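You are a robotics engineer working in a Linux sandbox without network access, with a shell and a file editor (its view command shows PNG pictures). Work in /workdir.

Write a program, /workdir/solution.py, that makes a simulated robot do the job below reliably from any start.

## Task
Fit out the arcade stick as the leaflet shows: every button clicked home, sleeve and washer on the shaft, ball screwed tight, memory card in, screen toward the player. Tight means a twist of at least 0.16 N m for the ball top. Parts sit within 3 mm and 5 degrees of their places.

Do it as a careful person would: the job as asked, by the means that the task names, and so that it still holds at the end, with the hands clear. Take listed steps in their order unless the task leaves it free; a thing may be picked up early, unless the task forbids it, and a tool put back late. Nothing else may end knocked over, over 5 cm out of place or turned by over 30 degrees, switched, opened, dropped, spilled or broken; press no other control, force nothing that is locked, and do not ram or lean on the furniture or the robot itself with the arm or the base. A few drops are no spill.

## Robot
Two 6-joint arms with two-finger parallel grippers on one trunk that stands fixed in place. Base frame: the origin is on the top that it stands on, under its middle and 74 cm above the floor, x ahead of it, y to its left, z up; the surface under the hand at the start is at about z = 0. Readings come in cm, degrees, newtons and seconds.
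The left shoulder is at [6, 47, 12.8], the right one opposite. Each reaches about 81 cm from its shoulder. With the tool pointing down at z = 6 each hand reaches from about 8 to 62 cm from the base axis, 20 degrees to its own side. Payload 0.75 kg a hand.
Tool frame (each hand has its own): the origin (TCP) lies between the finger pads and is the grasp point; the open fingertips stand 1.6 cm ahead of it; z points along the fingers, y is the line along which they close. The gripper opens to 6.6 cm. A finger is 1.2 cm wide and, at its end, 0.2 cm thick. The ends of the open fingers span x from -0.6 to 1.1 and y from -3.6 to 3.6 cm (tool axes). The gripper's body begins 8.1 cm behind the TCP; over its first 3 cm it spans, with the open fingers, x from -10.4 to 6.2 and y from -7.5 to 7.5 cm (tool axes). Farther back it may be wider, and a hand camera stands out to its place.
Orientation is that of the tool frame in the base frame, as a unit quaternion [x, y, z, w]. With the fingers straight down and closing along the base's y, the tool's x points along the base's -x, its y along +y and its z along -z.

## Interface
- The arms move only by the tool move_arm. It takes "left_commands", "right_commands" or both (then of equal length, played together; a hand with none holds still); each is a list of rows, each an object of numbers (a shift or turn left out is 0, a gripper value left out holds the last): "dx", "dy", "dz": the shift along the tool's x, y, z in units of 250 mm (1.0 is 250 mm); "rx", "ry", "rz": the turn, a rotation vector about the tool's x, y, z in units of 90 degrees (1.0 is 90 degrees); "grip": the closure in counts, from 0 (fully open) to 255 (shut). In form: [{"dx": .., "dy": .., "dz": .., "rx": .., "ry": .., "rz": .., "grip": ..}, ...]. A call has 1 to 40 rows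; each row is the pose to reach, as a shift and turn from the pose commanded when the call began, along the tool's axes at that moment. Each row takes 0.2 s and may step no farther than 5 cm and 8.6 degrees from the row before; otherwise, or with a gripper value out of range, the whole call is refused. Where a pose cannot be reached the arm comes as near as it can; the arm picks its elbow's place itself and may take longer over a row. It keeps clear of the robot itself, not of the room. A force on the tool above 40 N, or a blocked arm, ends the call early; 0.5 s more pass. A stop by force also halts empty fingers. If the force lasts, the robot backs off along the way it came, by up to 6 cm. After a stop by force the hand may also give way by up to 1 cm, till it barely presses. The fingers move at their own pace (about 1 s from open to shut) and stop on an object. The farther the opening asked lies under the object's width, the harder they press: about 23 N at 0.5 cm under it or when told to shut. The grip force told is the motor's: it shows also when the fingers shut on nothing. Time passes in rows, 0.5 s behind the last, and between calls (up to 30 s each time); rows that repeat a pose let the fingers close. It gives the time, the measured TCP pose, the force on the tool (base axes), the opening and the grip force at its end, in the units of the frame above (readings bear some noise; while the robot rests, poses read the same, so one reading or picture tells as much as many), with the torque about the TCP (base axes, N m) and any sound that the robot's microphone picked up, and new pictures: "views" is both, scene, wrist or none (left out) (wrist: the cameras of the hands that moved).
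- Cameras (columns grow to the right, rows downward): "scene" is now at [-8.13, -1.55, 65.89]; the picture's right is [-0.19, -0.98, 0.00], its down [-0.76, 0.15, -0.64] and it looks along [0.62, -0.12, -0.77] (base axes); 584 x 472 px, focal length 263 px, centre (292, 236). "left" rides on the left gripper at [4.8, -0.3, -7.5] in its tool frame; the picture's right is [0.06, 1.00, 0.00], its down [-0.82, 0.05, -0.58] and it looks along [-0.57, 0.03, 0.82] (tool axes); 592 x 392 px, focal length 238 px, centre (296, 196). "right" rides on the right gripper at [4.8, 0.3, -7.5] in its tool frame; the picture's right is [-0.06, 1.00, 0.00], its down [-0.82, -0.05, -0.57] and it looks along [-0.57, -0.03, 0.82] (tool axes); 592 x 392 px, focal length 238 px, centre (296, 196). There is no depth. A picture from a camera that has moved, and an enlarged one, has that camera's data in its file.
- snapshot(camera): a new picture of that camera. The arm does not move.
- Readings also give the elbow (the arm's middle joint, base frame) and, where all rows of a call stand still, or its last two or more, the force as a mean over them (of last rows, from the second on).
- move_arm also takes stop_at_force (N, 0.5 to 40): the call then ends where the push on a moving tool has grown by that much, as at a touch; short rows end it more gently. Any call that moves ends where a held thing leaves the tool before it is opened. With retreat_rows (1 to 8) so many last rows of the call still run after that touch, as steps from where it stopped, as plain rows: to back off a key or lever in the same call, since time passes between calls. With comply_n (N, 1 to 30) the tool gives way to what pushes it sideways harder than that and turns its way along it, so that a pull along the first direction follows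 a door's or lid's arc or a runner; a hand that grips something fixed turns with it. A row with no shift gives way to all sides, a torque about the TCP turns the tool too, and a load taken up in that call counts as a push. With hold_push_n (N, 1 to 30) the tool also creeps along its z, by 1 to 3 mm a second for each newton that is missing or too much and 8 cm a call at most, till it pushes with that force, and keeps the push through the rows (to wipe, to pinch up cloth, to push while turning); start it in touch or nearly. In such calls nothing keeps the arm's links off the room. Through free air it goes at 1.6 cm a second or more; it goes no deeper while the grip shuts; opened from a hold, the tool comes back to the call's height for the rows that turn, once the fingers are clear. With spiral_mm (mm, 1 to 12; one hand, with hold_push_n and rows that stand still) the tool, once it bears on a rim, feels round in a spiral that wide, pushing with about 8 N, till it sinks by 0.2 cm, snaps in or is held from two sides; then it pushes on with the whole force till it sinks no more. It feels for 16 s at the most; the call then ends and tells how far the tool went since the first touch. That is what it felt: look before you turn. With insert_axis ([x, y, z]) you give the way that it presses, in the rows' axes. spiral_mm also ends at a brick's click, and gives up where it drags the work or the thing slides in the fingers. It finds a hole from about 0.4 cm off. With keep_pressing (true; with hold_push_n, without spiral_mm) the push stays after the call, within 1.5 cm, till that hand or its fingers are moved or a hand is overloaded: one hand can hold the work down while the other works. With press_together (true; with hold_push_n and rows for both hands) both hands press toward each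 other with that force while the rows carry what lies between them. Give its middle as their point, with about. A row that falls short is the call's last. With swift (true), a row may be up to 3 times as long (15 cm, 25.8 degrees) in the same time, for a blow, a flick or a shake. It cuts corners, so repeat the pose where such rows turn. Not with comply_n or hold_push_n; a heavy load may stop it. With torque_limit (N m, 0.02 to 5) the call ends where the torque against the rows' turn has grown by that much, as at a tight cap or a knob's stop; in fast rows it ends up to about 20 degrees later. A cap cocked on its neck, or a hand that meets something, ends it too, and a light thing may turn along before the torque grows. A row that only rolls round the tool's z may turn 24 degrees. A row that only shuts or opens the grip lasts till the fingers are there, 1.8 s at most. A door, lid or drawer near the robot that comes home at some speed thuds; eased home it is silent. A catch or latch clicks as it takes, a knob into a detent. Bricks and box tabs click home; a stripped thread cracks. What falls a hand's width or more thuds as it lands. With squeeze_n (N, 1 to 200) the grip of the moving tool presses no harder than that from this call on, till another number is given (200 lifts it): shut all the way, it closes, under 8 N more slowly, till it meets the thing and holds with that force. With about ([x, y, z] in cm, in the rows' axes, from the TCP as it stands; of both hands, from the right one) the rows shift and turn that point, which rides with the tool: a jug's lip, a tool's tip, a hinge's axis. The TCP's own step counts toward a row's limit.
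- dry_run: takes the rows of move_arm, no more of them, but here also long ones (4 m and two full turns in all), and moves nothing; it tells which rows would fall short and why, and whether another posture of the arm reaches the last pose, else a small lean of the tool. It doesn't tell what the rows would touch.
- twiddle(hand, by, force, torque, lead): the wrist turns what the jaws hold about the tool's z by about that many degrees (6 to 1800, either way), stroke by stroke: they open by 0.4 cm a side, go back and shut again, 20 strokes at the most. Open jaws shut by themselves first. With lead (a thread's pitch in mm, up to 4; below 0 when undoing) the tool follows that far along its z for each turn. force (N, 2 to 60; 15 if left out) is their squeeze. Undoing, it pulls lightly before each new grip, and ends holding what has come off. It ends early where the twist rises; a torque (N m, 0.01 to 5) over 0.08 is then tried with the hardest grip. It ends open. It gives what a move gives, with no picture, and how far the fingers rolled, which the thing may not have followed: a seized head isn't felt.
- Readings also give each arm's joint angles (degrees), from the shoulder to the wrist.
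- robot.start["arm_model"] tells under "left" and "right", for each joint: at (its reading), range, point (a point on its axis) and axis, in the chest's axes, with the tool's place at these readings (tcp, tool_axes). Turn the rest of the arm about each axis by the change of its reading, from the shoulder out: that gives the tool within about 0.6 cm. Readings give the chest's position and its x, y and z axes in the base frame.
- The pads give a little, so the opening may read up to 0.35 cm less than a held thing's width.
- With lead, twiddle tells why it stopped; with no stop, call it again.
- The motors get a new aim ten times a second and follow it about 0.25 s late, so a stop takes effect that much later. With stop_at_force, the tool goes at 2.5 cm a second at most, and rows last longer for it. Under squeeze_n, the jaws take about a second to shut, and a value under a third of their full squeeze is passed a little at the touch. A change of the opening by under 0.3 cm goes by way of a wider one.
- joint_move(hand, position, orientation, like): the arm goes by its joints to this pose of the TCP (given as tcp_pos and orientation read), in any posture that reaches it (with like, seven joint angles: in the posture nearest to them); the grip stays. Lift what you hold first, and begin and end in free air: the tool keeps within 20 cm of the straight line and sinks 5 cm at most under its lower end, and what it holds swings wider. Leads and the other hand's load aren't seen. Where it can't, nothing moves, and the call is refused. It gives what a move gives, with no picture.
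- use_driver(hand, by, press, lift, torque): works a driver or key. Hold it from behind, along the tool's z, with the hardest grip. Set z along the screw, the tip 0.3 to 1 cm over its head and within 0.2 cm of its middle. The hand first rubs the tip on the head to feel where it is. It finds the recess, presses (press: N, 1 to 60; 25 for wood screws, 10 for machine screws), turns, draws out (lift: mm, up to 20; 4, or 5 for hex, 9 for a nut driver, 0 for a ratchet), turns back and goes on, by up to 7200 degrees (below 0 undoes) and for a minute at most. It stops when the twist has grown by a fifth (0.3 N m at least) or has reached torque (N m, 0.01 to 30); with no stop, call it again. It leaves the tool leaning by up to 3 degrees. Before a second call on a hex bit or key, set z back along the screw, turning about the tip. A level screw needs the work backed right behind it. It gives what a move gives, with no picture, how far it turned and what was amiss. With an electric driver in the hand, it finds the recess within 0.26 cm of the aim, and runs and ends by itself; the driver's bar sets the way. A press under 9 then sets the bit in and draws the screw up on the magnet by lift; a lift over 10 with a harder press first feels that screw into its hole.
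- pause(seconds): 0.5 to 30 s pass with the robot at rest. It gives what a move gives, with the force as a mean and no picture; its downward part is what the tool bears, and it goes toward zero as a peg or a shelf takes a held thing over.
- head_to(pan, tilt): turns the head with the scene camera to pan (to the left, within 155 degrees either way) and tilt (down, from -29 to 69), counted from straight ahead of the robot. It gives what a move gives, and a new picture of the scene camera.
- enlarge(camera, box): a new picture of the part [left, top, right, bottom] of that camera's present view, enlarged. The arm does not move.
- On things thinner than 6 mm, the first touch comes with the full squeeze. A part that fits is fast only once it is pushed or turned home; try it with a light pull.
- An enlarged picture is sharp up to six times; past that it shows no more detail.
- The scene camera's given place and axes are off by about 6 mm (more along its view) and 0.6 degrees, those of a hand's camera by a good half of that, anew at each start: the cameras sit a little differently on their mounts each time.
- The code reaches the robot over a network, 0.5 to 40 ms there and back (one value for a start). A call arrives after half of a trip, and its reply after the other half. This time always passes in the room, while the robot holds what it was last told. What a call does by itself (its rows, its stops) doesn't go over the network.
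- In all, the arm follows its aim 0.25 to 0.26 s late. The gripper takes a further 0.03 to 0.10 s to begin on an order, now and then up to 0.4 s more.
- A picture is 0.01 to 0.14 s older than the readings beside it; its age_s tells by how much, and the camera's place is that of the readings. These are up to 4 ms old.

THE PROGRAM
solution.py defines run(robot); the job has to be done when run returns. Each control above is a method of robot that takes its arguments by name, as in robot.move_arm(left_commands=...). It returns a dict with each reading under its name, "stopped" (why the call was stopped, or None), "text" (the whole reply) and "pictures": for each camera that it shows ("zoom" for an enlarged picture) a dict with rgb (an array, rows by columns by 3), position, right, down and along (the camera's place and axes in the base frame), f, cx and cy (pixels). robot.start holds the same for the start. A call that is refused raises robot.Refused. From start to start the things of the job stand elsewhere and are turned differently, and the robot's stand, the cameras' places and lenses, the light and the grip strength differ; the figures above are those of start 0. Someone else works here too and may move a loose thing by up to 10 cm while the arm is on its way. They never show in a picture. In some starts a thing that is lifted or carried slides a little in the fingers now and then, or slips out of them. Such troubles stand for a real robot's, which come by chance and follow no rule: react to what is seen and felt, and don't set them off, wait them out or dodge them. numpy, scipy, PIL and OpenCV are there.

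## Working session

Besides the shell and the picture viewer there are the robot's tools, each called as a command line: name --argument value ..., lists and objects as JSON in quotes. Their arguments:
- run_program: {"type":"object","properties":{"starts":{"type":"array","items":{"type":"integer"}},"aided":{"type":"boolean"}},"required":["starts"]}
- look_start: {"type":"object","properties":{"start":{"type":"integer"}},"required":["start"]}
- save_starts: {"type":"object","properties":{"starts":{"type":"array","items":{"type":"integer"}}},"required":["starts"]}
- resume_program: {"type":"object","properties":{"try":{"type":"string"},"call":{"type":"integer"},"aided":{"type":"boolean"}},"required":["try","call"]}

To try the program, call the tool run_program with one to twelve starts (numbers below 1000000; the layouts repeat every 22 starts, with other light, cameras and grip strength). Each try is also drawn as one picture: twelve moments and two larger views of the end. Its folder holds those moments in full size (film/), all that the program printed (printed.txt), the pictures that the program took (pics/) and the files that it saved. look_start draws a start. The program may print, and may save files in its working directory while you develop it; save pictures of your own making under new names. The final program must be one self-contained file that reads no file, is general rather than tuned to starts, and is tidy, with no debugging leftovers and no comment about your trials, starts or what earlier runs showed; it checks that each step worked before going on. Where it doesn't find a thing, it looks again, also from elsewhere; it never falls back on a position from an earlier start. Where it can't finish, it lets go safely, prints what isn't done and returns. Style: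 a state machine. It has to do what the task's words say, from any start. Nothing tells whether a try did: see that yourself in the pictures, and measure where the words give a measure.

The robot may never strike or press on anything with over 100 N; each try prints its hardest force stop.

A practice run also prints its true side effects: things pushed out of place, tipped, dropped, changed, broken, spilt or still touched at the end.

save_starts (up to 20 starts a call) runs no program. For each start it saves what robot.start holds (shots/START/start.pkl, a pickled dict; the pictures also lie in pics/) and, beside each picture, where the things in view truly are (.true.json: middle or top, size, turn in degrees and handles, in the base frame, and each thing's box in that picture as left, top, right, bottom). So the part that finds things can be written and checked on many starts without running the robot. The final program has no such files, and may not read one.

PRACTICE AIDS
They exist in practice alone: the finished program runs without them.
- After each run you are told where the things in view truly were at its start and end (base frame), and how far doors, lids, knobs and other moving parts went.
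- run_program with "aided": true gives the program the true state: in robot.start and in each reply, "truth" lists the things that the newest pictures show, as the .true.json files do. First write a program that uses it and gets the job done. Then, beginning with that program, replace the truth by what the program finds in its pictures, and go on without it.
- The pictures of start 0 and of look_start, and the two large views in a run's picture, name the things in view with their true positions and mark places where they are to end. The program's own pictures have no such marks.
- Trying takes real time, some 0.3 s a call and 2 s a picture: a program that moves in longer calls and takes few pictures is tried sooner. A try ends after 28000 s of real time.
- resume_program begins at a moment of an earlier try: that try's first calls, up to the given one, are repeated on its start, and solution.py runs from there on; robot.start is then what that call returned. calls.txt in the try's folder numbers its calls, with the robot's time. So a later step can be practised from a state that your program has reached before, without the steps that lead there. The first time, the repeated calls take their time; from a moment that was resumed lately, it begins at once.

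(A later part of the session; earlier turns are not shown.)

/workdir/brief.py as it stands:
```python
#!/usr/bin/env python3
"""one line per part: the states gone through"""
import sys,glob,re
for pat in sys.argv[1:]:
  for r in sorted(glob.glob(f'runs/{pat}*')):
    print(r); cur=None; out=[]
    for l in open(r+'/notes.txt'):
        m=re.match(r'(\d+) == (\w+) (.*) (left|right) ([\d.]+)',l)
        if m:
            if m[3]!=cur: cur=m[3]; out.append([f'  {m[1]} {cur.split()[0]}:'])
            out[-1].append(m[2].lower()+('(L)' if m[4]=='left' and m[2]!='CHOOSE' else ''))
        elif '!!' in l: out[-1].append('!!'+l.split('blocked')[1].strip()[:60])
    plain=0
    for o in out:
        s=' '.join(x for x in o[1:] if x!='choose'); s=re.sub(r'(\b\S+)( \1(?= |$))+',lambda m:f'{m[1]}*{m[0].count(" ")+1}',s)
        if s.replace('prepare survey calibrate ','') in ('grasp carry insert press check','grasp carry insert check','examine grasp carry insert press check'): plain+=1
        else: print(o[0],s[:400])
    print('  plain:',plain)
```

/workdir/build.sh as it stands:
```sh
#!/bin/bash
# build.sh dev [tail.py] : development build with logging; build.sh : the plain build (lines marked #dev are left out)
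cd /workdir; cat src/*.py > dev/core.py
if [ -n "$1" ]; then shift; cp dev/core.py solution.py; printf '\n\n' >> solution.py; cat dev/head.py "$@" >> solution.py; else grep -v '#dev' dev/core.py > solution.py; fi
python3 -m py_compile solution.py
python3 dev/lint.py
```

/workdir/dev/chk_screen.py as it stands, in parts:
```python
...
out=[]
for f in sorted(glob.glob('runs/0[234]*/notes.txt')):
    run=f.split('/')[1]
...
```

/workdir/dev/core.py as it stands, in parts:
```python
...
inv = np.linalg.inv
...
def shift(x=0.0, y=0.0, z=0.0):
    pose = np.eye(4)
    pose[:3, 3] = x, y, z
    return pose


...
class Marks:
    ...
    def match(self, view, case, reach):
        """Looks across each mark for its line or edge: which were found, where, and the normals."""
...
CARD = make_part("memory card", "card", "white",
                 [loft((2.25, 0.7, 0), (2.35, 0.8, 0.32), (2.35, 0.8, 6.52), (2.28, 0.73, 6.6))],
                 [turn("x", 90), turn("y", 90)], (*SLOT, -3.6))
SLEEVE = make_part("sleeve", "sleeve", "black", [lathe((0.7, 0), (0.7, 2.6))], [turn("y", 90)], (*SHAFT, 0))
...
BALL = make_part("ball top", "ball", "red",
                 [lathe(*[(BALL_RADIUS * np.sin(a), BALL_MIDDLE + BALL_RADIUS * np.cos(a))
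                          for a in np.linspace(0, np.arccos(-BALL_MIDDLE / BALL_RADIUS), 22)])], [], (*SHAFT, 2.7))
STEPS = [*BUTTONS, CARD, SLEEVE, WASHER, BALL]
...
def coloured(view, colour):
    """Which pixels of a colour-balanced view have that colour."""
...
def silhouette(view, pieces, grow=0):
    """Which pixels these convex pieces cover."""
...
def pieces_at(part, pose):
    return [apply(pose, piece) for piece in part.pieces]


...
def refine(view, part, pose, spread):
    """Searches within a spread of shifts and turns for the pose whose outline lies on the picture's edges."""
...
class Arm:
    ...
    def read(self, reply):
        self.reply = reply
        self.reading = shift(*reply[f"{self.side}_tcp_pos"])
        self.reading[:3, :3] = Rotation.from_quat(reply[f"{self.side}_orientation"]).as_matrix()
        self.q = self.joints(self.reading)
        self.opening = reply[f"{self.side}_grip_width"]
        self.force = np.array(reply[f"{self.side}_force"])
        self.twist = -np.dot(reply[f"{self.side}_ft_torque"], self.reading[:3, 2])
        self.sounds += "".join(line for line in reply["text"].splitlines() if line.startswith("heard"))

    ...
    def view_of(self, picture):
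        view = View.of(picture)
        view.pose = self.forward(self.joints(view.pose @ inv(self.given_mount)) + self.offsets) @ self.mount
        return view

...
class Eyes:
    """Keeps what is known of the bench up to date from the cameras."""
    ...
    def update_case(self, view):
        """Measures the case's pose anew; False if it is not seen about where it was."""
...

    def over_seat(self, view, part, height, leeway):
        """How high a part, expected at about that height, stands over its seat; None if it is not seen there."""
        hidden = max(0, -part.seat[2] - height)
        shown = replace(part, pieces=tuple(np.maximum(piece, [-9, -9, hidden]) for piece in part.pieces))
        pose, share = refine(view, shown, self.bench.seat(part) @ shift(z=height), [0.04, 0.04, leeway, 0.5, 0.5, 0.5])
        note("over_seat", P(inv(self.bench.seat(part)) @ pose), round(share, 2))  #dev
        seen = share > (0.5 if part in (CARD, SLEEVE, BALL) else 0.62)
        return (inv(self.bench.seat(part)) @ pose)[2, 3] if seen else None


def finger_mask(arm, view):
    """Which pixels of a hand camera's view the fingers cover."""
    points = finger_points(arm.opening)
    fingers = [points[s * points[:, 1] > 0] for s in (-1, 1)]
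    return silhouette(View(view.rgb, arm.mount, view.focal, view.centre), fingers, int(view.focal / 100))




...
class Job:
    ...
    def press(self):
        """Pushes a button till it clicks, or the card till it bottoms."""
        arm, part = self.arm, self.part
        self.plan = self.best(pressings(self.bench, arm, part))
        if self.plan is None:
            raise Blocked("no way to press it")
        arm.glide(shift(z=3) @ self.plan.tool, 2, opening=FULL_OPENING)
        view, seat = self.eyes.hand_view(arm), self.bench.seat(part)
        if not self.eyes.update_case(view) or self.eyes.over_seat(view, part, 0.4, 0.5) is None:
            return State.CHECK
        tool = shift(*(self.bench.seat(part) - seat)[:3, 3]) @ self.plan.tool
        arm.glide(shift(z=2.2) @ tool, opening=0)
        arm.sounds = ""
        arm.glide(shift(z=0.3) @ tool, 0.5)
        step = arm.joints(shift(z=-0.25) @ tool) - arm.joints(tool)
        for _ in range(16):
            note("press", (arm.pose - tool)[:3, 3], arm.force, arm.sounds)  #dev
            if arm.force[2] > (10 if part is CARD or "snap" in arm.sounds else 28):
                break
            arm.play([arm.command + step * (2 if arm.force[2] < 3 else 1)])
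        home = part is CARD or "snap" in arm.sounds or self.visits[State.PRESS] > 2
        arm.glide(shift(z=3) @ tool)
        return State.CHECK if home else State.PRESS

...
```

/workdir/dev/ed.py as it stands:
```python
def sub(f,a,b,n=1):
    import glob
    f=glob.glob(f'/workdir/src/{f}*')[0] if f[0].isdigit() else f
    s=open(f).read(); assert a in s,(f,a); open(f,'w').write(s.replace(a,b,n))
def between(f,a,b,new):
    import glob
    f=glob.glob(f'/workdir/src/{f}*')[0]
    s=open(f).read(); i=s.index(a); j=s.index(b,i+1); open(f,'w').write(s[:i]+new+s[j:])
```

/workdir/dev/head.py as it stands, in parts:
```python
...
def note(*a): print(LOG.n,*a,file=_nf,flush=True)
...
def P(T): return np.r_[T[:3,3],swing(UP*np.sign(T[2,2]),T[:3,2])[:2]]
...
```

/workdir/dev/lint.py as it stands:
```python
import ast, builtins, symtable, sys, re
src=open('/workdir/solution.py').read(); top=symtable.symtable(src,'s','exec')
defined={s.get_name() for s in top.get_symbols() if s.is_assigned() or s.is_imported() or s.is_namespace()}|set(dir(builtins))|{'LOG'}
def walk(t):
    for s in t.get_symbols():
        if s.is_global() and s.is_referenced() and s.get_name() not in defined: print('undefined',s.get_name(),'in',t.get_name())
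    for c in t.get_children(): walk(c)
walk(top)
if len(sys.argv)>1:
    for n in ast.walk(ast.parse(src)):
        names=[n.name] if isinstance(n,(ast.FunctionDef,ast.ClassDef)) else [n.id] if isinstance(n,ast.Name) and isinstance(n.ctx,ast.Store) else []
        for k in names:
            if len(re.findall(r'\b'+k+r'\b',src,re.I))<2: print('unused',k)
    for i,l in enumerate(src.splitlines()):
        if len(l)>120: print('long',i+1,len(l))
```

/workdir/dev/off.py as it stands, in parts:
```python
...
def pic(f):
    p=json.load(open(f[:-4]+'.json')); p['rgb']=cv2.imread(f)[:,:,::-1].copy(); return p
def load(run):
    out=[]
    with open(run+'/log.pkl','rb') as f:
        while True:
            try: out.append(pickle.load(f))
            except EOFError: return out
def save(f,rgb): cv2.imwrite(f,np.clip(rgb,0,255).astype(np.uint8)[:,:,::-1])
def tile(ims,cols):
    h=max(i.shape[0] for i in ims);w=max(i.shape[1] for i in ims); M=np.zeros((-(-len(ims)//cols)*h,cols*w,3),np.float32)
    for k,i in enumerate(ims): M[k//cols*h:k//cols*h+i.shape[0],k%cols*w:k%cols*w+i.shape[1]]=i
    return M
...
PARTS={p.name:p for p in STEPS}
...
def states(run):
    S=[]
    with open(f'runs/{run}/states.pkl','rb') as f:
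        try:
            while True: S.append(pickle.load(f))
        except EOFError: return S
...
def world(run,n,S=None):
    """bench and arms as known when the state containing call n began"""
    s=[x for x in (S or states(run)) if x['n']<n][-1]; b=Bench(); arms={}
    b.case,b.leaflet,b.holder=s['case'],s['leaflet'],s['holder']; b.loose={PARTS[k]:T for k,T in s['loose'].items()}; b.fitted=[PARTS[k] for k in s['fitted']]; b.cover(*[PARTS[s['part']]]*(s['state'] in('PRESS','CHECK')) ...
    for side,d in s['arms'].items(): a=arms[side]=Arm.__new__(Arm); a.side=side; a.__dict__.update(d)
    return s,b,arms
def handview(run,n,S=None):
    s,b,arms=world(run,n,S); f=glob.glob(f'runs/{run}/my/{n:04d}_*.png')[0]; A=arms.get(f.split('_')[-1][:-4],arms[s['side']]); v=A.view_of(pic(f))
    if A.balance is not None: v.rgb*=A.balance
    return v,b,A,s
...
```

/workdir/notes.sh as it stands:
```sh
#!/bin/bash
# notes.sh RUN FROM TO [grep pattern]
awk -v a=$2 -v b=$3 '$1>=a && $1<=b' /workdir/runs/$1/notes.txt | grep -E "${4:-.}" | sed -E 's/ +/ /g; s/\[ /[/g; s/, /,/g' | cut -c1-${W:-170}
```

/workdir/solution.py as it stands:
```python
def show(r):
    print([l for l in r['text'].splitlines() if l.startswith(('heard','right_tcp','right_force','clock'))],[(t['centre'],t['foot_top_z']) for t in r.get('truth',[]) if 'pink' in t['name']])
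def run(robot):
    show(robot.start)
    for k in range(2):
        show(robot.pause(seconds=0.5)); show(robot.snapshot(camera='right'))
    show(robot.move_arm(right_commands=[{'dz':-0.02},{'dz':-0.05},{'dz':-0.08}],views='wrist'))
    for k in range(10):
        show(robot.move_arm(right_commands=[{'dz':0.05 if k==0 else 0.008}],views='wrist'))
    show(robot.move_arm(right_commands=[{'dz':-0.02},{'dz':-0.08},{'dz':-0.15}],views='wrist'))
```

resume_program --try "048_start19" --call 250 --aided true

```text
start 19: the program ran to its end; ended at 345 s after 16 calls; force stops 0; side effects: none; picture: runs/050_start19/film.png
truly, at the start (base frame, cm): arcade stick case middle [29.1, -15.8, 4.5], turned -90.0 degrees; shaft sleeve middle [5.4, -11.3, 1.3], turned -9.0 degrees; dust washer middle [32.2, 9.6, 1.9], turned -98.0 degrees; memory card middle [14.0, 2.0, 3.3], turned 5.0 degrees; large red button middle [11.1, -16.1, 1.5], turned -117.0 degrees; large yellow button middle [43.4, -20.7, 1.5], turned -30.0 degrees; large green button middle [23.5, -37.7, 1.5], turned -122.0 degrees; large blue button middle [42.3, -49.8, 1.5], turned 122.0 degrees; large white button middle [31.9, -36.2, 1.5], turned 77.0 degrees; large purple button middle [33.1, -42.2, 1.5], turned 171.0 degrees; small orange button middle [16.2, -34.7, 1.5], turned 92.0 degrees; small pink button middle [43.0, -26.7, 1.5], turned -5.0 degrees; ball top middle [45.7, -6.1, 1.6], turned 32.0 degrees; leaflet middle [59.1, 53.0, 13.3], turned -90.0 degrees; red scrap tray middle [36.3, 34.0, 1.3], turned -90.0 degrees; new fan middle [23.3, 35.5, 2.8], turned -90.0 degrees
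truly, at the end (base frame, cm): arcade stick case middle [29.1, -15.8, 4.5], turned -90.0 degrees; dust washer middle [32.2, 9.6, 1.9], turned -98.0 degrees; memory card middle [14.0, 2.0, 3.3], turned 5.0 degrees; large red button middle [24.5, -16.6, 4.6], turned -153.0 degrees; large yellow button middle [25.8, -20.4, 4.6], turned -32.0 degrees; large green button middle [25.8, -24.2, 4.6], turned -106.0 degrees; large blue button middle [28.5, -17.3, 4.6], turned -174.0 degrees; large white button middle [29.8, -21.1, 4.6], turned 117.0 degrees; large purple button middle [29.8, -24.9, 4.6], turned -152.0 degrees; small orange button middle [16.2, -34.7, 1.5], turned 92.0 degrees; small pink button middle [35.2, -26.4, 4.7], turned -3.0 degrees; ball top middle [45.7, -6.1, 1.6], turned 32.0 degrees; new fan middle [23.3, 35.5, 2.8], turned -90.0 degrees; leaflet middle [59.2, -14.0, 13.3], turned -90.0 degrees; fan holder middle [23.3, 35.5, 0.9], turned -90.0 degrees; red scrap tray middle [36.3, 34.0, 1.3], turned -90.0 degrees
['clock: 333.7', 'right_tcp_pos: [35.73, -26.14, 7.78]', 'right_force: [-4.3, -2.0, 14.7]'] [([35.2, -26.4, 4.7], [3.2, 6.2])]
['clock: 334.7', 'right_tcp_pos: [35.73, -26.13, 7.78]', 'right_force: [-3.3, -2.5, 14.3]'] [([35.2, -26.4, 4.7], [3.2, 6.2])]
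[] [([35.2, -26.4, 4.7], [3.2, 6.2])]
['clock: 335.7', 'right_tcp_pos: [35.74, -26.13, 7.78]', 'right_force: [-4.2, -1.5, 13.9]'] [([35.2, -26.4, 4.7], [3.2, 6.2])]
[] [([35.2, -26.4, 4.7], [3.2, 6.2])]
['clock: 336.9', 'right_tcp_pos: [35.58, -26.28, 8.32]', 'right_force: [-0.8, 0.1, -1.6]'] [([35.2, -26.4, 4.7], [3.2, 6.2])]
['clock: 337.6', 'right_tcp_pos: [35.88, -26.04, 8.22]', 'right_force: [1.9, 1.0, 1.6]'] [([35.2, -26.4, 4.7], [3.2, 6.2])]
['clock: 338.4', 'right_tcp_pos: [35.84, -26.06, 8.09]', 'right_force: [2.4, 1.7, 1.5]'] [([35.2, -26.4, 4.7], [3.2, 6.2])]
['clock: 339.1', 'right_tcp_pos: [35.85, -26.07, 7.92]', 'right_force: [0.9, 0.7, 0.2]'] [([35.2, -26.4, 4.7], [3.2, 6.2])]
['clock: 339.9', 'right_tcp_pos: [35.86, -26.05, 7.87]', 'right_force: [0.2, 0.5, 1.9]'] [([35.2, -26.4, 4.7], [3.2, 6.2])]
['clock: 340.6', 'right_tcp_pos: [35.83, -26.08, 7.76]', 'right_force: [0.9, 1.0, 8.3]'] [([35.2, -26.4, 4.7], [3.2, 6.2])]
['clock: 341.3', 'right_tcp_pos: [35.84, -26.08, 7.75]', 'right_force: [-2.4, 0.2, 15.6]'] [([35.2, -26.4, 4.7], [3.2, 6.2])]
['clock: 342.1', 'right_tcp_pos: [35.84, -26.07, 7.75]', 'right_force: [-4.0, -2.3, 18.1]'] [([35.2, -26.4, 4.7], [3.2, 6.2])]
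['clock: 342.8', 'right_tcp_pos: [35.84, -26.07, 7.75]', 'right_force: [-3.9, -1.9, 19.2]'] [([35.2, -26.4, 4.7], [3.2, 6.2])]
['clock: 343.5', 'right_tcp_pos: [35.84, -26.06, 7.75]', 'right_force: [-6.6, -6.0, 24.7]'] [([35.2, -26.4, 4.7], [3.2, 6.2])]
['clock: 344.3', 'right_tcp_pos: [35.85, -26.06, 7.74]', 'right_force: [-8.6, -6.9, 28.4]'] [([35.2, -26.4, 4.7], [3.2, 6.2])]
['clock: 345.4', 'right_tcp_pos: [35.55, -26.27, 9.02]', 'right_force: [0.6, -0.5, -2.1]'] [([35.2, -26.4, 4.7], [3.2, 6.2])]
```

resume_program --try "048_start19" --call 249 --aided true

```text
start 19: the program ran to its end; ended at 345 s after 16 calls; force stops 0; side effects: none; picture: runs/051_start19/film.png
truly, at the start (base frame, cm): arcade stick case middle [29.1, -15.8, 4.5], turned -90.0 degrees; shaft sleeve middle [5.4, -11.3, 1.3], turned -9.0 degrees; dust washer middle [32.2, 9.6, 1.9], turned -98.0 degrees; memory card middle [14.0, 2.0, 3.3], turned 5.0 degrees; large red button middle [11.1, -16.1, 1.5], turned -117.0 degrees; large yellow button middle [43.4, -20.7, 1.5], turned -30.0 degrees; large green button middle [23.5, -37.7, 1.5], turned -122.0 degrees; large blue button middle [42.3, -49.8, 1.5], turned 122.0 degrees; large white button middle [31.9, -36.2, 1.5], turned 77.0 degrees; large purple button middle [33.1, -42.2, 1.5], turned 171.0 degrees; small orange button middle [16.2, -34.7, 1.5], turned 92.0 degrees; small pink button middle [43.0, -26.7, 1.5], turned -5.0 degrees; ball top middle [45.7, -6.1, 1.6], turned 32.0 degrees; leaflet middle [59.1, 53.0, 13.3], turned -90.0 degrees; red scrap tray middle [36.3, 34.0, 1.3], turned -90.0 degrees; new fan middle [23.3, 35.5, 2.8], turned -90.0 degrees
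truly, at the end (base frame, cm): arcade stick case middle [29.1, -15.8, 4.5], turned -90.0 degrees; dust washer middle [32.2, 9.6, 1.9], turned -98.0 degrees; memory card middle [14.0, 2.0, 3.3], turned 5.0 degrees; large red button middle [24.5, -16.6, 4.6], turned -153.0 degrees; large yellow button middle [25.8, -20.4, 4.6], turned -32.0 degrees; large green button middle [25.8, -24.2, 4.6], turned -106.0 degrees; large blue button middle [28.5, -17.3, 4.6], turned -174.0 degrees; large white button middle [29.8, -21.1, 4.6], turned 117.0 degrees; large purple button middle [29.8, -24.9, 4.6], turned -152.0 degrees; small orange button middle [16.2, -34.7, 1.5], turned 92.0 degrees; small pink button middle [35.2, -26.4, 4.7], turned -4.0 degrees; ball top middle [45.7, -6.1, 1.6], turned 32.0 degrees; new fan middle [23.3, 35.5, 2.8], turned -90.0 degrees; leaflet middle [59.2, -14.0, 13.3], turned -90.0 degrees; fan holder middle [23.3, 35.5, 0.9], turned -90.0 degrees; red scrap tray middle [36.3, 34.0, 1.3], turned -90.0 degrees
['clock: 332.9', 'right_tcp_pos: [35.72, -26.14, 7.79]', 'right_force: [-3.6, -1.5, 8.6]', 'heard: snap'] [([35.2, -26.4, 4.7], [3.2, 6.2])]
['clock: 334.0', 'right_tcp_pos: [35.74, -26.13, 7.78]', 'right_force: [-1.9, -1.6, 11.4]'] [([35.2, -26.4, 4.7], [3.2, 6.2])]
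[] [([35.2, -26.4, 4.7], [3.2, 6.2])]
['clock: 335.0', 'right_tcp_pos: [35.74, -26.13, 7.78]', 'right_force: [-1.1, -1.1, 11.1]'] [([35.2, -26.4, 4.7], [3.2, 6.2])]
[] [([35.2, -26.4, 4.7], [3.2, 6.2])]
['clock: 336.2', 'right_tcp_pos: [35.45, -26.38, 8.39]', 'right_force: [0.2, 0.4, -2.7]'] [([35.2, -26.4, 4.7], [3.2, 6.2])]
['clock: 336.9', 'right_tcp_pos: [35.85, -26.05, 8.33]', 'right_force: [1.6, 0.7, 1.9]'] [([35.2, -26.4, 4.7], [3.2, 6.2])]
['clock: 337.6', 'right_tcp_pos: [35.86, -26.0, 8.31]', 'right_force: [0.6, 0.1, 1.9]'] [([35.2, -26.4, 4.7], [3.2, 6.2])]
['clock: 338.4', 'right_tcp_pos: [35.85, -26.02, 8.18]', 'right_force: [0.2, 0.3, 1.3]'] [([35.2, -26.4, 4.7], [3.2, 6.2])]
['clock: 339.1', 'right_tcp_pos: [35.85, -26.0, 8.12]', 'right_force: [1.3, 0.3, 0.3]'] [([35.2, -26.4, 4.7], [3.2, 6.2])]
['clock: 339.9', 'right_tcp_pos: [35.87, -25.98, 8.1]', 'right_force: [1.4, -0.4, 2.0]'] [([35.2, -26.4, 4.7], [3.2, 6.2])]
['clock: 340.6', 'right_tcp_pos: [35.82, -25.99, 7.9]', 'right_force: [0.6, 1.4, 2.0]'] [([35.2, -26.4, 4.7], [3.2, 6.2])]
['clock: 341.3', 'right_tcp_pos: [35.81, -26.04, 7.81]', 'right_force: [-0.7, -0.1, 4.6]'] [([35.2, -26.4, 4.7], [3.2, 6.2])]
['clock: 342.1', 'right_tcp_pos: [35.81, -26.04, 7.79]', 'right_force: [-2.3, -2.6, 14.9]'] [([35.2, -26.4, 4.7], [3.2, 6.2])]
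['clock: 342.8', 'right_tcp_pos: [35.82, -26.03, 7.78]', 'right_force: [-4.2, -2.4, 18.6]'] [([35.2, -26.4, 4.7], [3.2, 6.2])]
['clock: 343.5', 'right_tcp_pos: [35.82, -26.02, 7.78]', 'right_force: [-5.9, -3.8, 22.1]'] [([35.2, -26.4, 4.7], [3.2, 6.2])]
['clock: 344.7', 'right_tcp_pos: [35.38, -26.34, 9.27]', 'right_force: [-0.4, -0.1, -2.3]'] [([35.2, -26.4, 4.7], [3.2, 6.2])]
```

```bash
cd /workdir && cat > /tmp/b.py <<'E'
from off import *
for run,c in (('024_start7','purple'),('031_start6','purple'),('031_start7','pink')):
    L=load('runs/'+run); on=0
    for n,name,kw,r in L:
        z=[t['centre'][2] for t in r.get('truth',[]) if c in t['name']]
        if z==[4.7] and not on: on=n
        if on and n<on+14 and 'right_force' in r: print(run,n,r['right_tcp_pos'][2],r['right_force'][2],z,[l for l in r['text'].splitlines() if l.startswith('heard')])
E
./py /tmp/b.py
```

```text
024_start7 36 7.81 -0.2 [4.7] []
024_start7 37 11.29 -0.5 [4.7] []
024_start7 38 10.84 0.7 [4.7] []
024_start7 40 9.91 -1.6 [4.7] []
024_start7 41 7.89 -0.9 [4.7] ['heard: snap']
024_start7 42 10.68 0.4 [4.7] []
024_start7 43 10.65 -0.3 [4.7] []
024_start7 45 9.44 0.3 [4.7] []
024_start7 47 5.55 -0.8 [4.7] []
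024_start7 49 3.58 -0.3 [4.7] []
031_start6 1110 10.66 1.5 [4.7] []
031_start6 1111 10.65 7.5 [4.7] []
031_start6 1112 11.0 0.9 [4.7] []
031_start6 1113 10.67 0.8 [4.7] []
031_start6 1114 10.68 1.7 [4.7] []
031_start6 1115 10.98 0.1 [4.7] []
031_start6 1116 10.65 -1.5 [4.7] []
031_start6 1117 10.67 2.2 [4.7] []
031_start6 1118 4.87 0.1 [4.7] []
031_start6 1120 2.37 -0.1 [4.7] []
031_start6 1121 2.2 -0.2 [4.7] []
031_start6 1122 2.02 -0.8 [4.7] []
031_start6 1123 1.99 6.6 [4.7] []
031_start7 549 13.31 0.4 [4.7] []
031_start7 550 13.31 0.6 [4.7] []
031_start7 551 16.72 -1.0 [4.7] []
031_start7 553 22.02 -0.7 [4.7] []
031_start7 554 25.64 -1.0 [4.7] []
031_start7 555 25.67 -2.1 [4.7] []
031_start7 560 25.71 -0.6 [4.7] []
```

```bash
cd /workdir && rm -f /tmp/m?.png; cat > /tmp/a.py <<'E'
from off import *
ims=[]
S=states('049_start11'); n=[s['n'] for s in S if s['part']=='pink button' and s['state']=='CHECK'][0]
s,b,arms=world('049_start11',n+1); A=arms['right']; E=Eyes.__new__(Eyes); E.bench=b; part=PARTS['pink button']
for f in ['295','300','302','222']:
    try: v=A.view_of(pic(f'runs/048_start11/pics/{f}_right.png')); v.rgb*=A.balance
    except Exception: continue
    print(f,E.update_case(v),end=' '); E.over_seat(v,part,0,.3)
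    ims.append((v.rgb/255).clip(0,1)**.8*255)
save('/tmp/m1.png',tile(ims,2))
E
./py /tmp/a.py; ./brief.py 049_start11; W=150 ./notes.sh 049_start11 180 240 | grep -v " press \| down "; sed -n '/^# -* seeing the parts/,/^def outline/p' src/30_parts.py
```

```text
case lost True
295 False over_seat [0. 0. 0. 0. 0.] 0.0
300 True over_seat [-0.07  0.09 -0.58 -0.4  -0.38] 1.0
302 True over_seat [-0.08  0.08 -0.58 -0.29 -0.37] 0.95
runs/049_start11
  368 washer: grasp carry insert carry insert check
  410 ball: examine grasp carry insert thread screw*8 tighten check finish
  plain: 10
182 == CHECK yellow button right 248.6
184 over_seat [0. 0. 0.03 -0.11 0.03] 1.0
184 check 0.02930005165662264 [([32.4,-24.6,4.6],-177.0,0)]
184 == CHOOSE red button right 249.6
184 choose 1.1 right 0.9 [20.51 -56.29 3.07 -0. -0. ]
184 == GRASP red button right 249.6
186 locate True 0.85 0.91 [19.64 -56.2 0. -0. 0. ] [([20.2,-55.9,1.5],106.0,0)]
188 locate False 0 0.95 [19.68 -56.17 0. -0. 0. ] [([20.2,-55.9,1.5],106.0,0)]
194 gripped [0.11 0.04 0.09 0.65 0.99] 3.2 3.35 hold [0.18 -0.07 3.16 -0.8 -0.87]
196 held [0.25 0.02 3.21 -1.05 0.35] 0.71 3.2
196 == CARRY red button right 269.9
196 carry 0.2 [30.47 -20.69 7.25 -0.43 -1.23] [47.77 6.99 112.19 -1.38 60.33 -2.62]
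198 held [0.29 0.03 3.18 -1.04 -0.27] 0.81 3.2
198 == INSERT red button right 277.7
201 held [0.28 0.03 3.16 -0.51 -0.68] 0.9 3.2
204 aimed [-0.13 0.11 0.79 1.03 -0. ]
205 lowered [0.02 0. -0.26 -0.12 -1.25] [1. 0.8 -0.2] [([30.6,-20.9,6.6],-127.0,1)]
205 tipped 1.2513343252914075 [([30.6,-20.9,6.6],-127.0,1)]
208 in True [0.03 0.01 -0.93 0.08 0.06] [0. -1.9 -0.7] [([30.6,-21.0,5.9],-127.0,0)]
210 == PRESS red button right 291.5
212 over_seat [0. -0.01 0.09 -0.02 0.08] 0.97
218 == CHECK red button right 301.1
220 over_seat [0. 0. 0.02 -0.06 -0.12] 1.0
220 check 0.018707590707573996 [([30.7,-20.9,4.6],-126.0,0)]
220 == CHOOSE pink button right 302.0
220 choose 0.1 right 0.0 [28.01 -49.69 3.07 -0. -0. ]
220 == GRASP pink button right 302.0
222 locate True 0.99 0.99 [27.91 -49.55 0. -0. -0. ] [([28.3,-49.4,1.5],23.0,0)]
224 locate False 0 0.99 [27.97 -49.53 0. -0. -0. ] [([28.3,-49.4,1.5],23.0,0)]
231 gripped [0.02 -0.02 0.15 -0.53 0.67] 2.6 2.75 hold [0.25 0.05 3.22 -0.68 -0.52]
233 held [0.26 0.02 3.34 -0.29 0.06] 0.81 2.6
233 == CARRY pink button right 321.5
233 carry 0.1 [42.37 -29.21 7.22 -0.1 -0.44] [26.22 14.72 101.19 -0.31 63.74 -25.47]
235 held [0.27 0.02 3.32 -0.57 -0.2 ] 0.79 2.6
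235 == INSERT pink button right 326.6
238 held [0.28 0.02 3.25 -0.45 -0.31] 0.81 2.6
240 aimed [-0.02 0.15 0.92 0.54 0.1 ]
# ---------------------------------------------------------------- seeing the parts

MAT_COLOUR = np.array([95, 126, 112], np.float32)
HUES = {"red": (3, 11, 0.33), "orange": (24, 10, 0.5), "yellow": (48, 14, 0.5), "green": (130, 13, 0.42),
        "blue": (220, 20, 0.45), "purple": (270, 22, 0.33), "pink": (337, 14, 0.2),
        "mat": (155, 25, 0.15), "screen": (88, 20, 0.24)}


def mat_balance(rgb):
    """The colour gains that give the mat its usual colour."""
    r, g, b = rgb[::3, ::3].reshape(-1, 3).T
    mat = (g > 1.12 * r) & (g < 1.7 * r) & (g > 0.95 * b) & (b > 0.85 * r) & (g > 55)
    return MAT_COLOUR / np.percentile(np.c_[r, g, b][mat], 60, axis=0).astype(np.float32)


def coloured(view, colour):
    """Which pixels of a colour-balanced view have that colour."""
    hue, saturation, value = cv2.split(cv2.cvtColor(cv2.GaussianBlur(view.rgb, (0, 0), 0.9), cv2.COLOR_RGB2HSV))
    if colour == "black":
        return (value < 61) | (value < 85) & (saturation < 0.13)
    if colour == "white":
        tinted = (hue < 122) | (hue > 330) | (hue > 180) & (value > 160)
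        return (value > 60) & (saturation < np.where(tinted, 0.2, np.where(value > 170, 0.1, 0.03)))
    middle, width, least = HUES[colour]
    return (np.abs((hue - middle + 180) % 360 - 180) < width) & (saturation * np.minimum(value / 40, 1) > least)


def grown(mask, margin):
    return cv2.dilate(mask.astype(np.uint8), np.ones((2 * margin + 1,) * 2)) > 0


def without_specks(mask, margin):
    return grown(~grown(~mask, margin), margin)


def hull_of(mask):
    hull = np.zeros(mask.shape, np.uint8)
    if mask.any():
        cv2.fillConvexPoly(hull, cv2.convexHull(cv2.findNonZero(mask.astype(np.uint8))), 1)
    return hull > 0


def silhouette(view, pieces, grow=0):
    """Which pixels these convex pieces cover."""
    mask = np.zeros(view.rgb.shape[:2], np.uint8)
    for piece in pieces:
        depth = view.depth(piece)
        front, back = piece[depth > 1], piece[depth <= 1]
        if len(front) and len(back):
            share = (depth[depth > 1, None] - 1) / (depth[depth > 1, None] - depth[depth <= 1])
            front = np.vstack([front, *(front[:, None] + share[..., None] * (back - front[:, None]))])
        if len(front):
            hull = cv2.convexHull(view.project(front).astype(np.float32))
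            cv2.fillConvexPoly(mask, np.round(hull * 4).astype(np.int32), 1, shift=2)
    return grown(mask, grow)


def pieces_at(part, pose):
    return [apply(pose, piece) for piece in part.pieces]


def outline(view, part, pose):
```

View /tmp/m1.png

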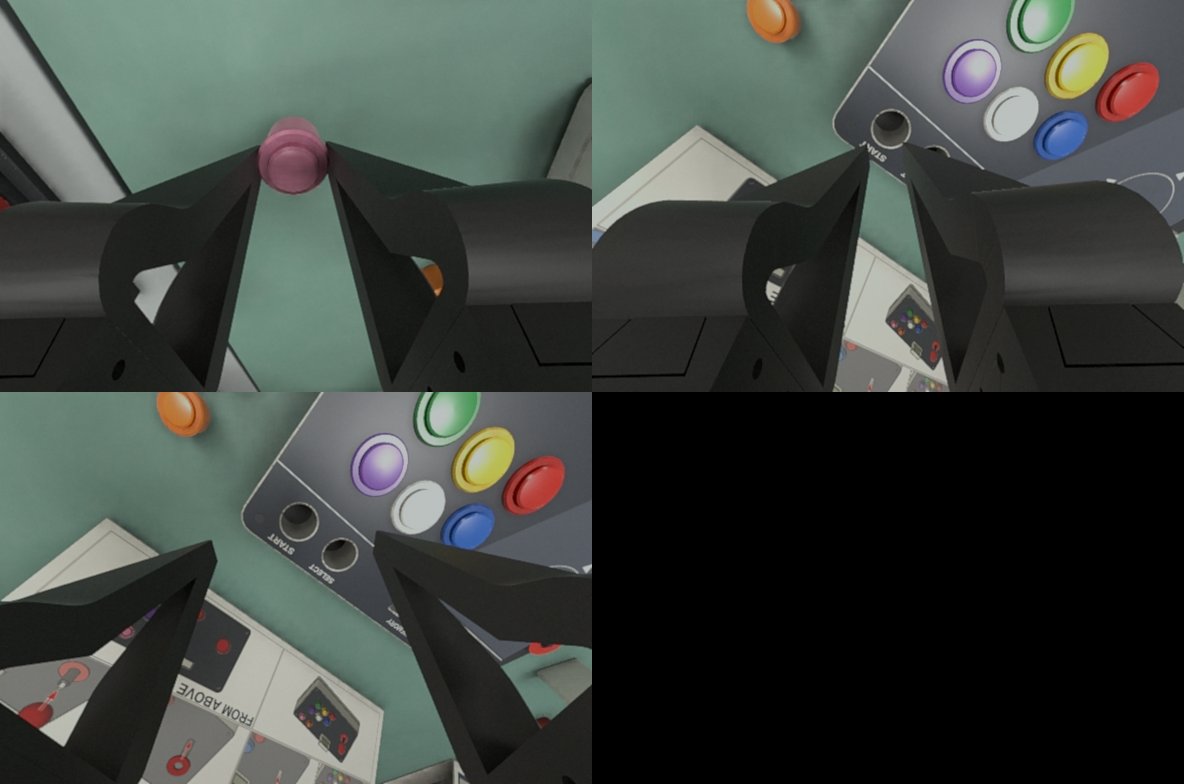

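```bash
cd /workdir && cat > /tmp/a.py <<'E'
from ed import *
between('60','    def over_seat(self, view, part, height, leeway):','def finger_mask','''    def over_seat(self, arm, view, part, height, leeway):
        """How high a part, expected at about that height, stands over its seat; None if it is not seen there."""
        seat, hidden = self.bench.seat(part), max(0, -part.seat[2] - height)
        shown = replace(part, pieces=tuple(np.maximum(piece, [-9, -9, hidden]) for piece in part.pieces))
        pose, share = refine(view, shown, seat @ shift(z=height), [0.04, 0.04, leeway, 0.5, 0.5, 0.5])
        face = silhouette(view, pieces_at(shown, pose)) & ~finger_mask(arm, view)
        filled, height = coloured(view, part.colour)[face].sum() / (face.sum() + 1), (inv(seat) @ pose)[2, 3]
        note("over_seat", P(inv(seat) @ pose), round(share, 2), round(filled, 2))  #dev
        seen = share > (0.5 if part in (CARD, SLEEVE, BALL) else 0.62) and filled > 0.3 and height > -0.4
        return height if seen else None


''')
sub('70','self.eyes.over_seat(view,','self.eyes.over_seat(arm, view,',3)
E
./py /tmp/a.py; ./build.sh dev; cat > dev/chk_seat.py <<'E'
from off import *
import re,collections
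from multiprocessing import Pool
def one(run):
    N=[]; core.note=lambda *a: N.append(a)
    r=run[5:]; S=states(r); out=[]; st=None
    for l in open(run+'/notes.txt'):
        m=re.match(r'(\d+) == (\w+) (.*) (left|right)',l)
        if m: st,part=m[2],PARTS[m[3]]
        m=re.match(r'(\d+) over_seat \[(.*)\] ([\d.]+)',l)
        if m:
            n=int(m[1]); v,b,A,s=handview(r,n,S); E=Eyes.__new__(Eyes); E.bench=b; A.opening=[x[3][A.side+'_grip_width'] for x in LG[run] if x[0]<=n and A.side+'_grip_width' in x[3]][-1]
            if not E.update_case(v): continue
            h=E.over_seat(A,v,part,*((0.4,0.5) if st=='PRESS' else (0,0.3) if st=='CHECK' else (.3,.3)))
            out.append((True,part.name,r,n,h,N[-1][1][2],N[-1][2],N[-1][3]))
            if st=='CHECK' and part is not BALL:
                nxt=STEPS[STEPS.index(part)+1]; h=E.over_seat(A,v,nxt,0,.3)
                out.append((False,nxt.name,r,n,h,N[-1][1][2],N[-1][2],N[-1][3]))
    return out
R=sorted(glob.glob('runs/044*'))+sorted(glob.glob('runs/041*')); LG={r:load(r) for r in R}
O=sum(Pool(2).map(one,R),[]); pickle.dump(O,open('/tmp/seat.pkl','wb'))
for p in STEPS:
    for t in (True,False):
        X=[o for o in O if o[0]==t and o[1]==p.name]
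        if X: print(p.name,t,len(X),'seen',sum(o[4] is not None for o in X),'h',np.percentile([o[5] for o in X],[0,100]),'share',np.percentile([o[6] for o in X],[0,50,100]),'fill',np.percentile([o[7] for o in X],[0,5,50,100]))
E
OMP_NUM_THREADS=1 ./py dev/chk_seat.py; grep -n "snapshot\|enlarge\|head_to\|joint" runs/048_start11/calls.txt | awk '{printf "%s%s ",$1,substr($4,1,1)}' | sed 's/[0-9]*://g' | cut -c180-420
```

```text
purple button True 46 seen 46 h [-0.4   0.16] share [0.75 0.89 0.98] fill [0.75 0.83 1.   1.  ]
white button True 46 seen 46 h [-0.08  0.2 ] share [0.94 1.   1.  ] fill [0.98 0.98 0.99 1.  ]
white button False 23 seen 0 h [-0.52  0.26] share [0.39 0.61 0.94] fill [0.13 0.15 0.22 0.59]
blue button True 49 seen 46 h [-0.3  0.4] share [0.31 0.94 1.  ] fill [0.62 0.78 0.99 1.  ]
blue button False 23 seen 0 h [-0.48  0.37] share [0.23 0.47 0.8 ] fill [0. 0. 0. 0.]
green button True 46 seen 46 h [-0.18  0.13] share [0.8  0.95 1.  ] fill [0.85 0.92 0.98 1.  ]
green button False 25 seen 0 h [-1.19  0.46] share [0.   0.   0.55] fill [0. 0. 0. 0.]
yellow button True 46 seen 46 h [-0.11  0.18] share [0.98 1.   1.  ] fill [0.92 1.   1.   1.  ]
yellow button False 23 seen 0 h [-0.51  0.3 ] share [0.28 0.59 0.91] fill [0. 0. 0. 0.]
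red button True 46 seen 46 h [-0.21  0.16] share [0.77 0.98 1.  ] fill [0.89 0.9  1.   1.  ]
red button False 23 seen 0 h [-0.49  0.35] share [0.14 0.41 0.86] fill [0. 0. 0. 0.]
pink button True 49 seen 46 h [-0.53  0.25] share [0.45 0.98 1.  ] fill [0.97 0.99 1.   1.  ]
pink button False 23 seen 0 h [-0.52  0.14] share [0.   0.24 0.54] fill [0. 0. 0. 0.]
orange button True 46 seen 46 h [-0.13  0.18] share [0.94 0.98 1.  ] fill [0.96 0.99 1.   1.  ]
orange button False 25 seen 0 h [-0.55  0.34] share [0.25 0.53 0.97] fill [0. 0. 0. 0.]
memory card True 46 seen 46 h [-0.08  0.22] share [0.62 0.89 1.  ] fill [0.81 0.81 0.98 1.  ]
memory card False 23 seen 0 h [-0.77  0.92] share [0.05 0.25 0.42] fill [0.   0.   0.46 0.69]
sleeve True 23 seen 20 h [-0.78 -0.  ] share [0.67 0.81 0.92] fill [0.46 0.52 0.81 0.99]
sleeve False 23 seen 0 h [-0.49  0.66] share [0.   0.12 0.38] fill [0.  0.  0.  0.9]
washer True 23 seen 23 h [-0.02  0.13] share [0.73 0.94 1.  ] fill [0.75 0.75 0.84 0.86]
washer False 23 seen 0 h [-0.67  0.25] share [0.   0.08 0.22] fill [0. 0. 0. 0.]
ball top True 217 seen 216 h [-0.18  0.55] share [0.48 0.92 1.  ] fill [0.95 0.97 0.98 1.  ]
ball top False 23 seen 0 h [-0.76  0.53] share [0.06 0.16 0.25] fill [0.01 0.01 0.24 0.29]
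45s 153s 155s 157s 163s 165s 167s 168e 175s 179s 187s 189s 191s 194j 195s 197j 198h 199e 200e 201e 202e 204s 206s 209j 210s 212j 213h 214e 215e 216e 217e 219s 221s 229s 231s 233s 234e 239s 243s 250s 252s 254s 261s 264j 265s 267s 269s 271s 27
```

```bash
cd /workdir && ls && wc -l src/*.py && grep -n "def over_seat" -A48 src/60_eyes.py
```

```text
__pycache__
brief.py
build.sh
dev
mont.py
notes.sh
pics
py
resume.py
runs
shots
solution.py
src
start0
   173 src/10_geom.py
   125 src/20_panel.py
   508 src/30_parts.py
   220 src/40_arm.py
   259 src/50_plan.py
   149 src/60_eyes.py
   582 src/70_job.py
  2016 total
129:    def over_seat(self, arm, view, part, height, leeway):
130-        """How high a part, expected at about that height, stands over its seat; None if it is not seen there."""
131-        seat, hidden = self.bench.seat(part), max(0, -part.seat[2] - height)
132-        shown = replace(part, pieces=tuple(np.maximum(piece, [-9, -9, hidden]) for piece in part.pieces))
133-        pose, share = refine(view, shown, seat @ shift(z=height), [0.04, 0.04, leeway, 0.5, 0.5, 0.5])
134-        face = silhouette(view, pieces_at(shown, pose)) & ~finger_mask(arm, view)
135-        filled, height = coloured(view, part.colour)[face].sum() / (face.sum() + 1), (inv(seat) @ pose)[2, 3]
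136-        note("over_seat", P(inv(seat) @ pose), round(share, 2), round(filled, 2))  #dev
137-        seen = share > (0.5 if part in (CARD, SLEEVE, BALL) else 0.62) and filled > 0.3 and height > -0.4
138-        return height if seen else None
139-
140-
141-def finger_mask(arm, view):
142-    """Which pixels of a hand camera's view the fingers cover."""
143-    points = finger_points(arm.opening)
144-    fingers = [points[s * points[:, 1] > 0] for s in (-1, 1)]
145-    return silhouette(View(view.rgb, arm.mount, view.focal, view.centre), fingers, int(view.focal / 100))
146-
147-
148-
149-
```

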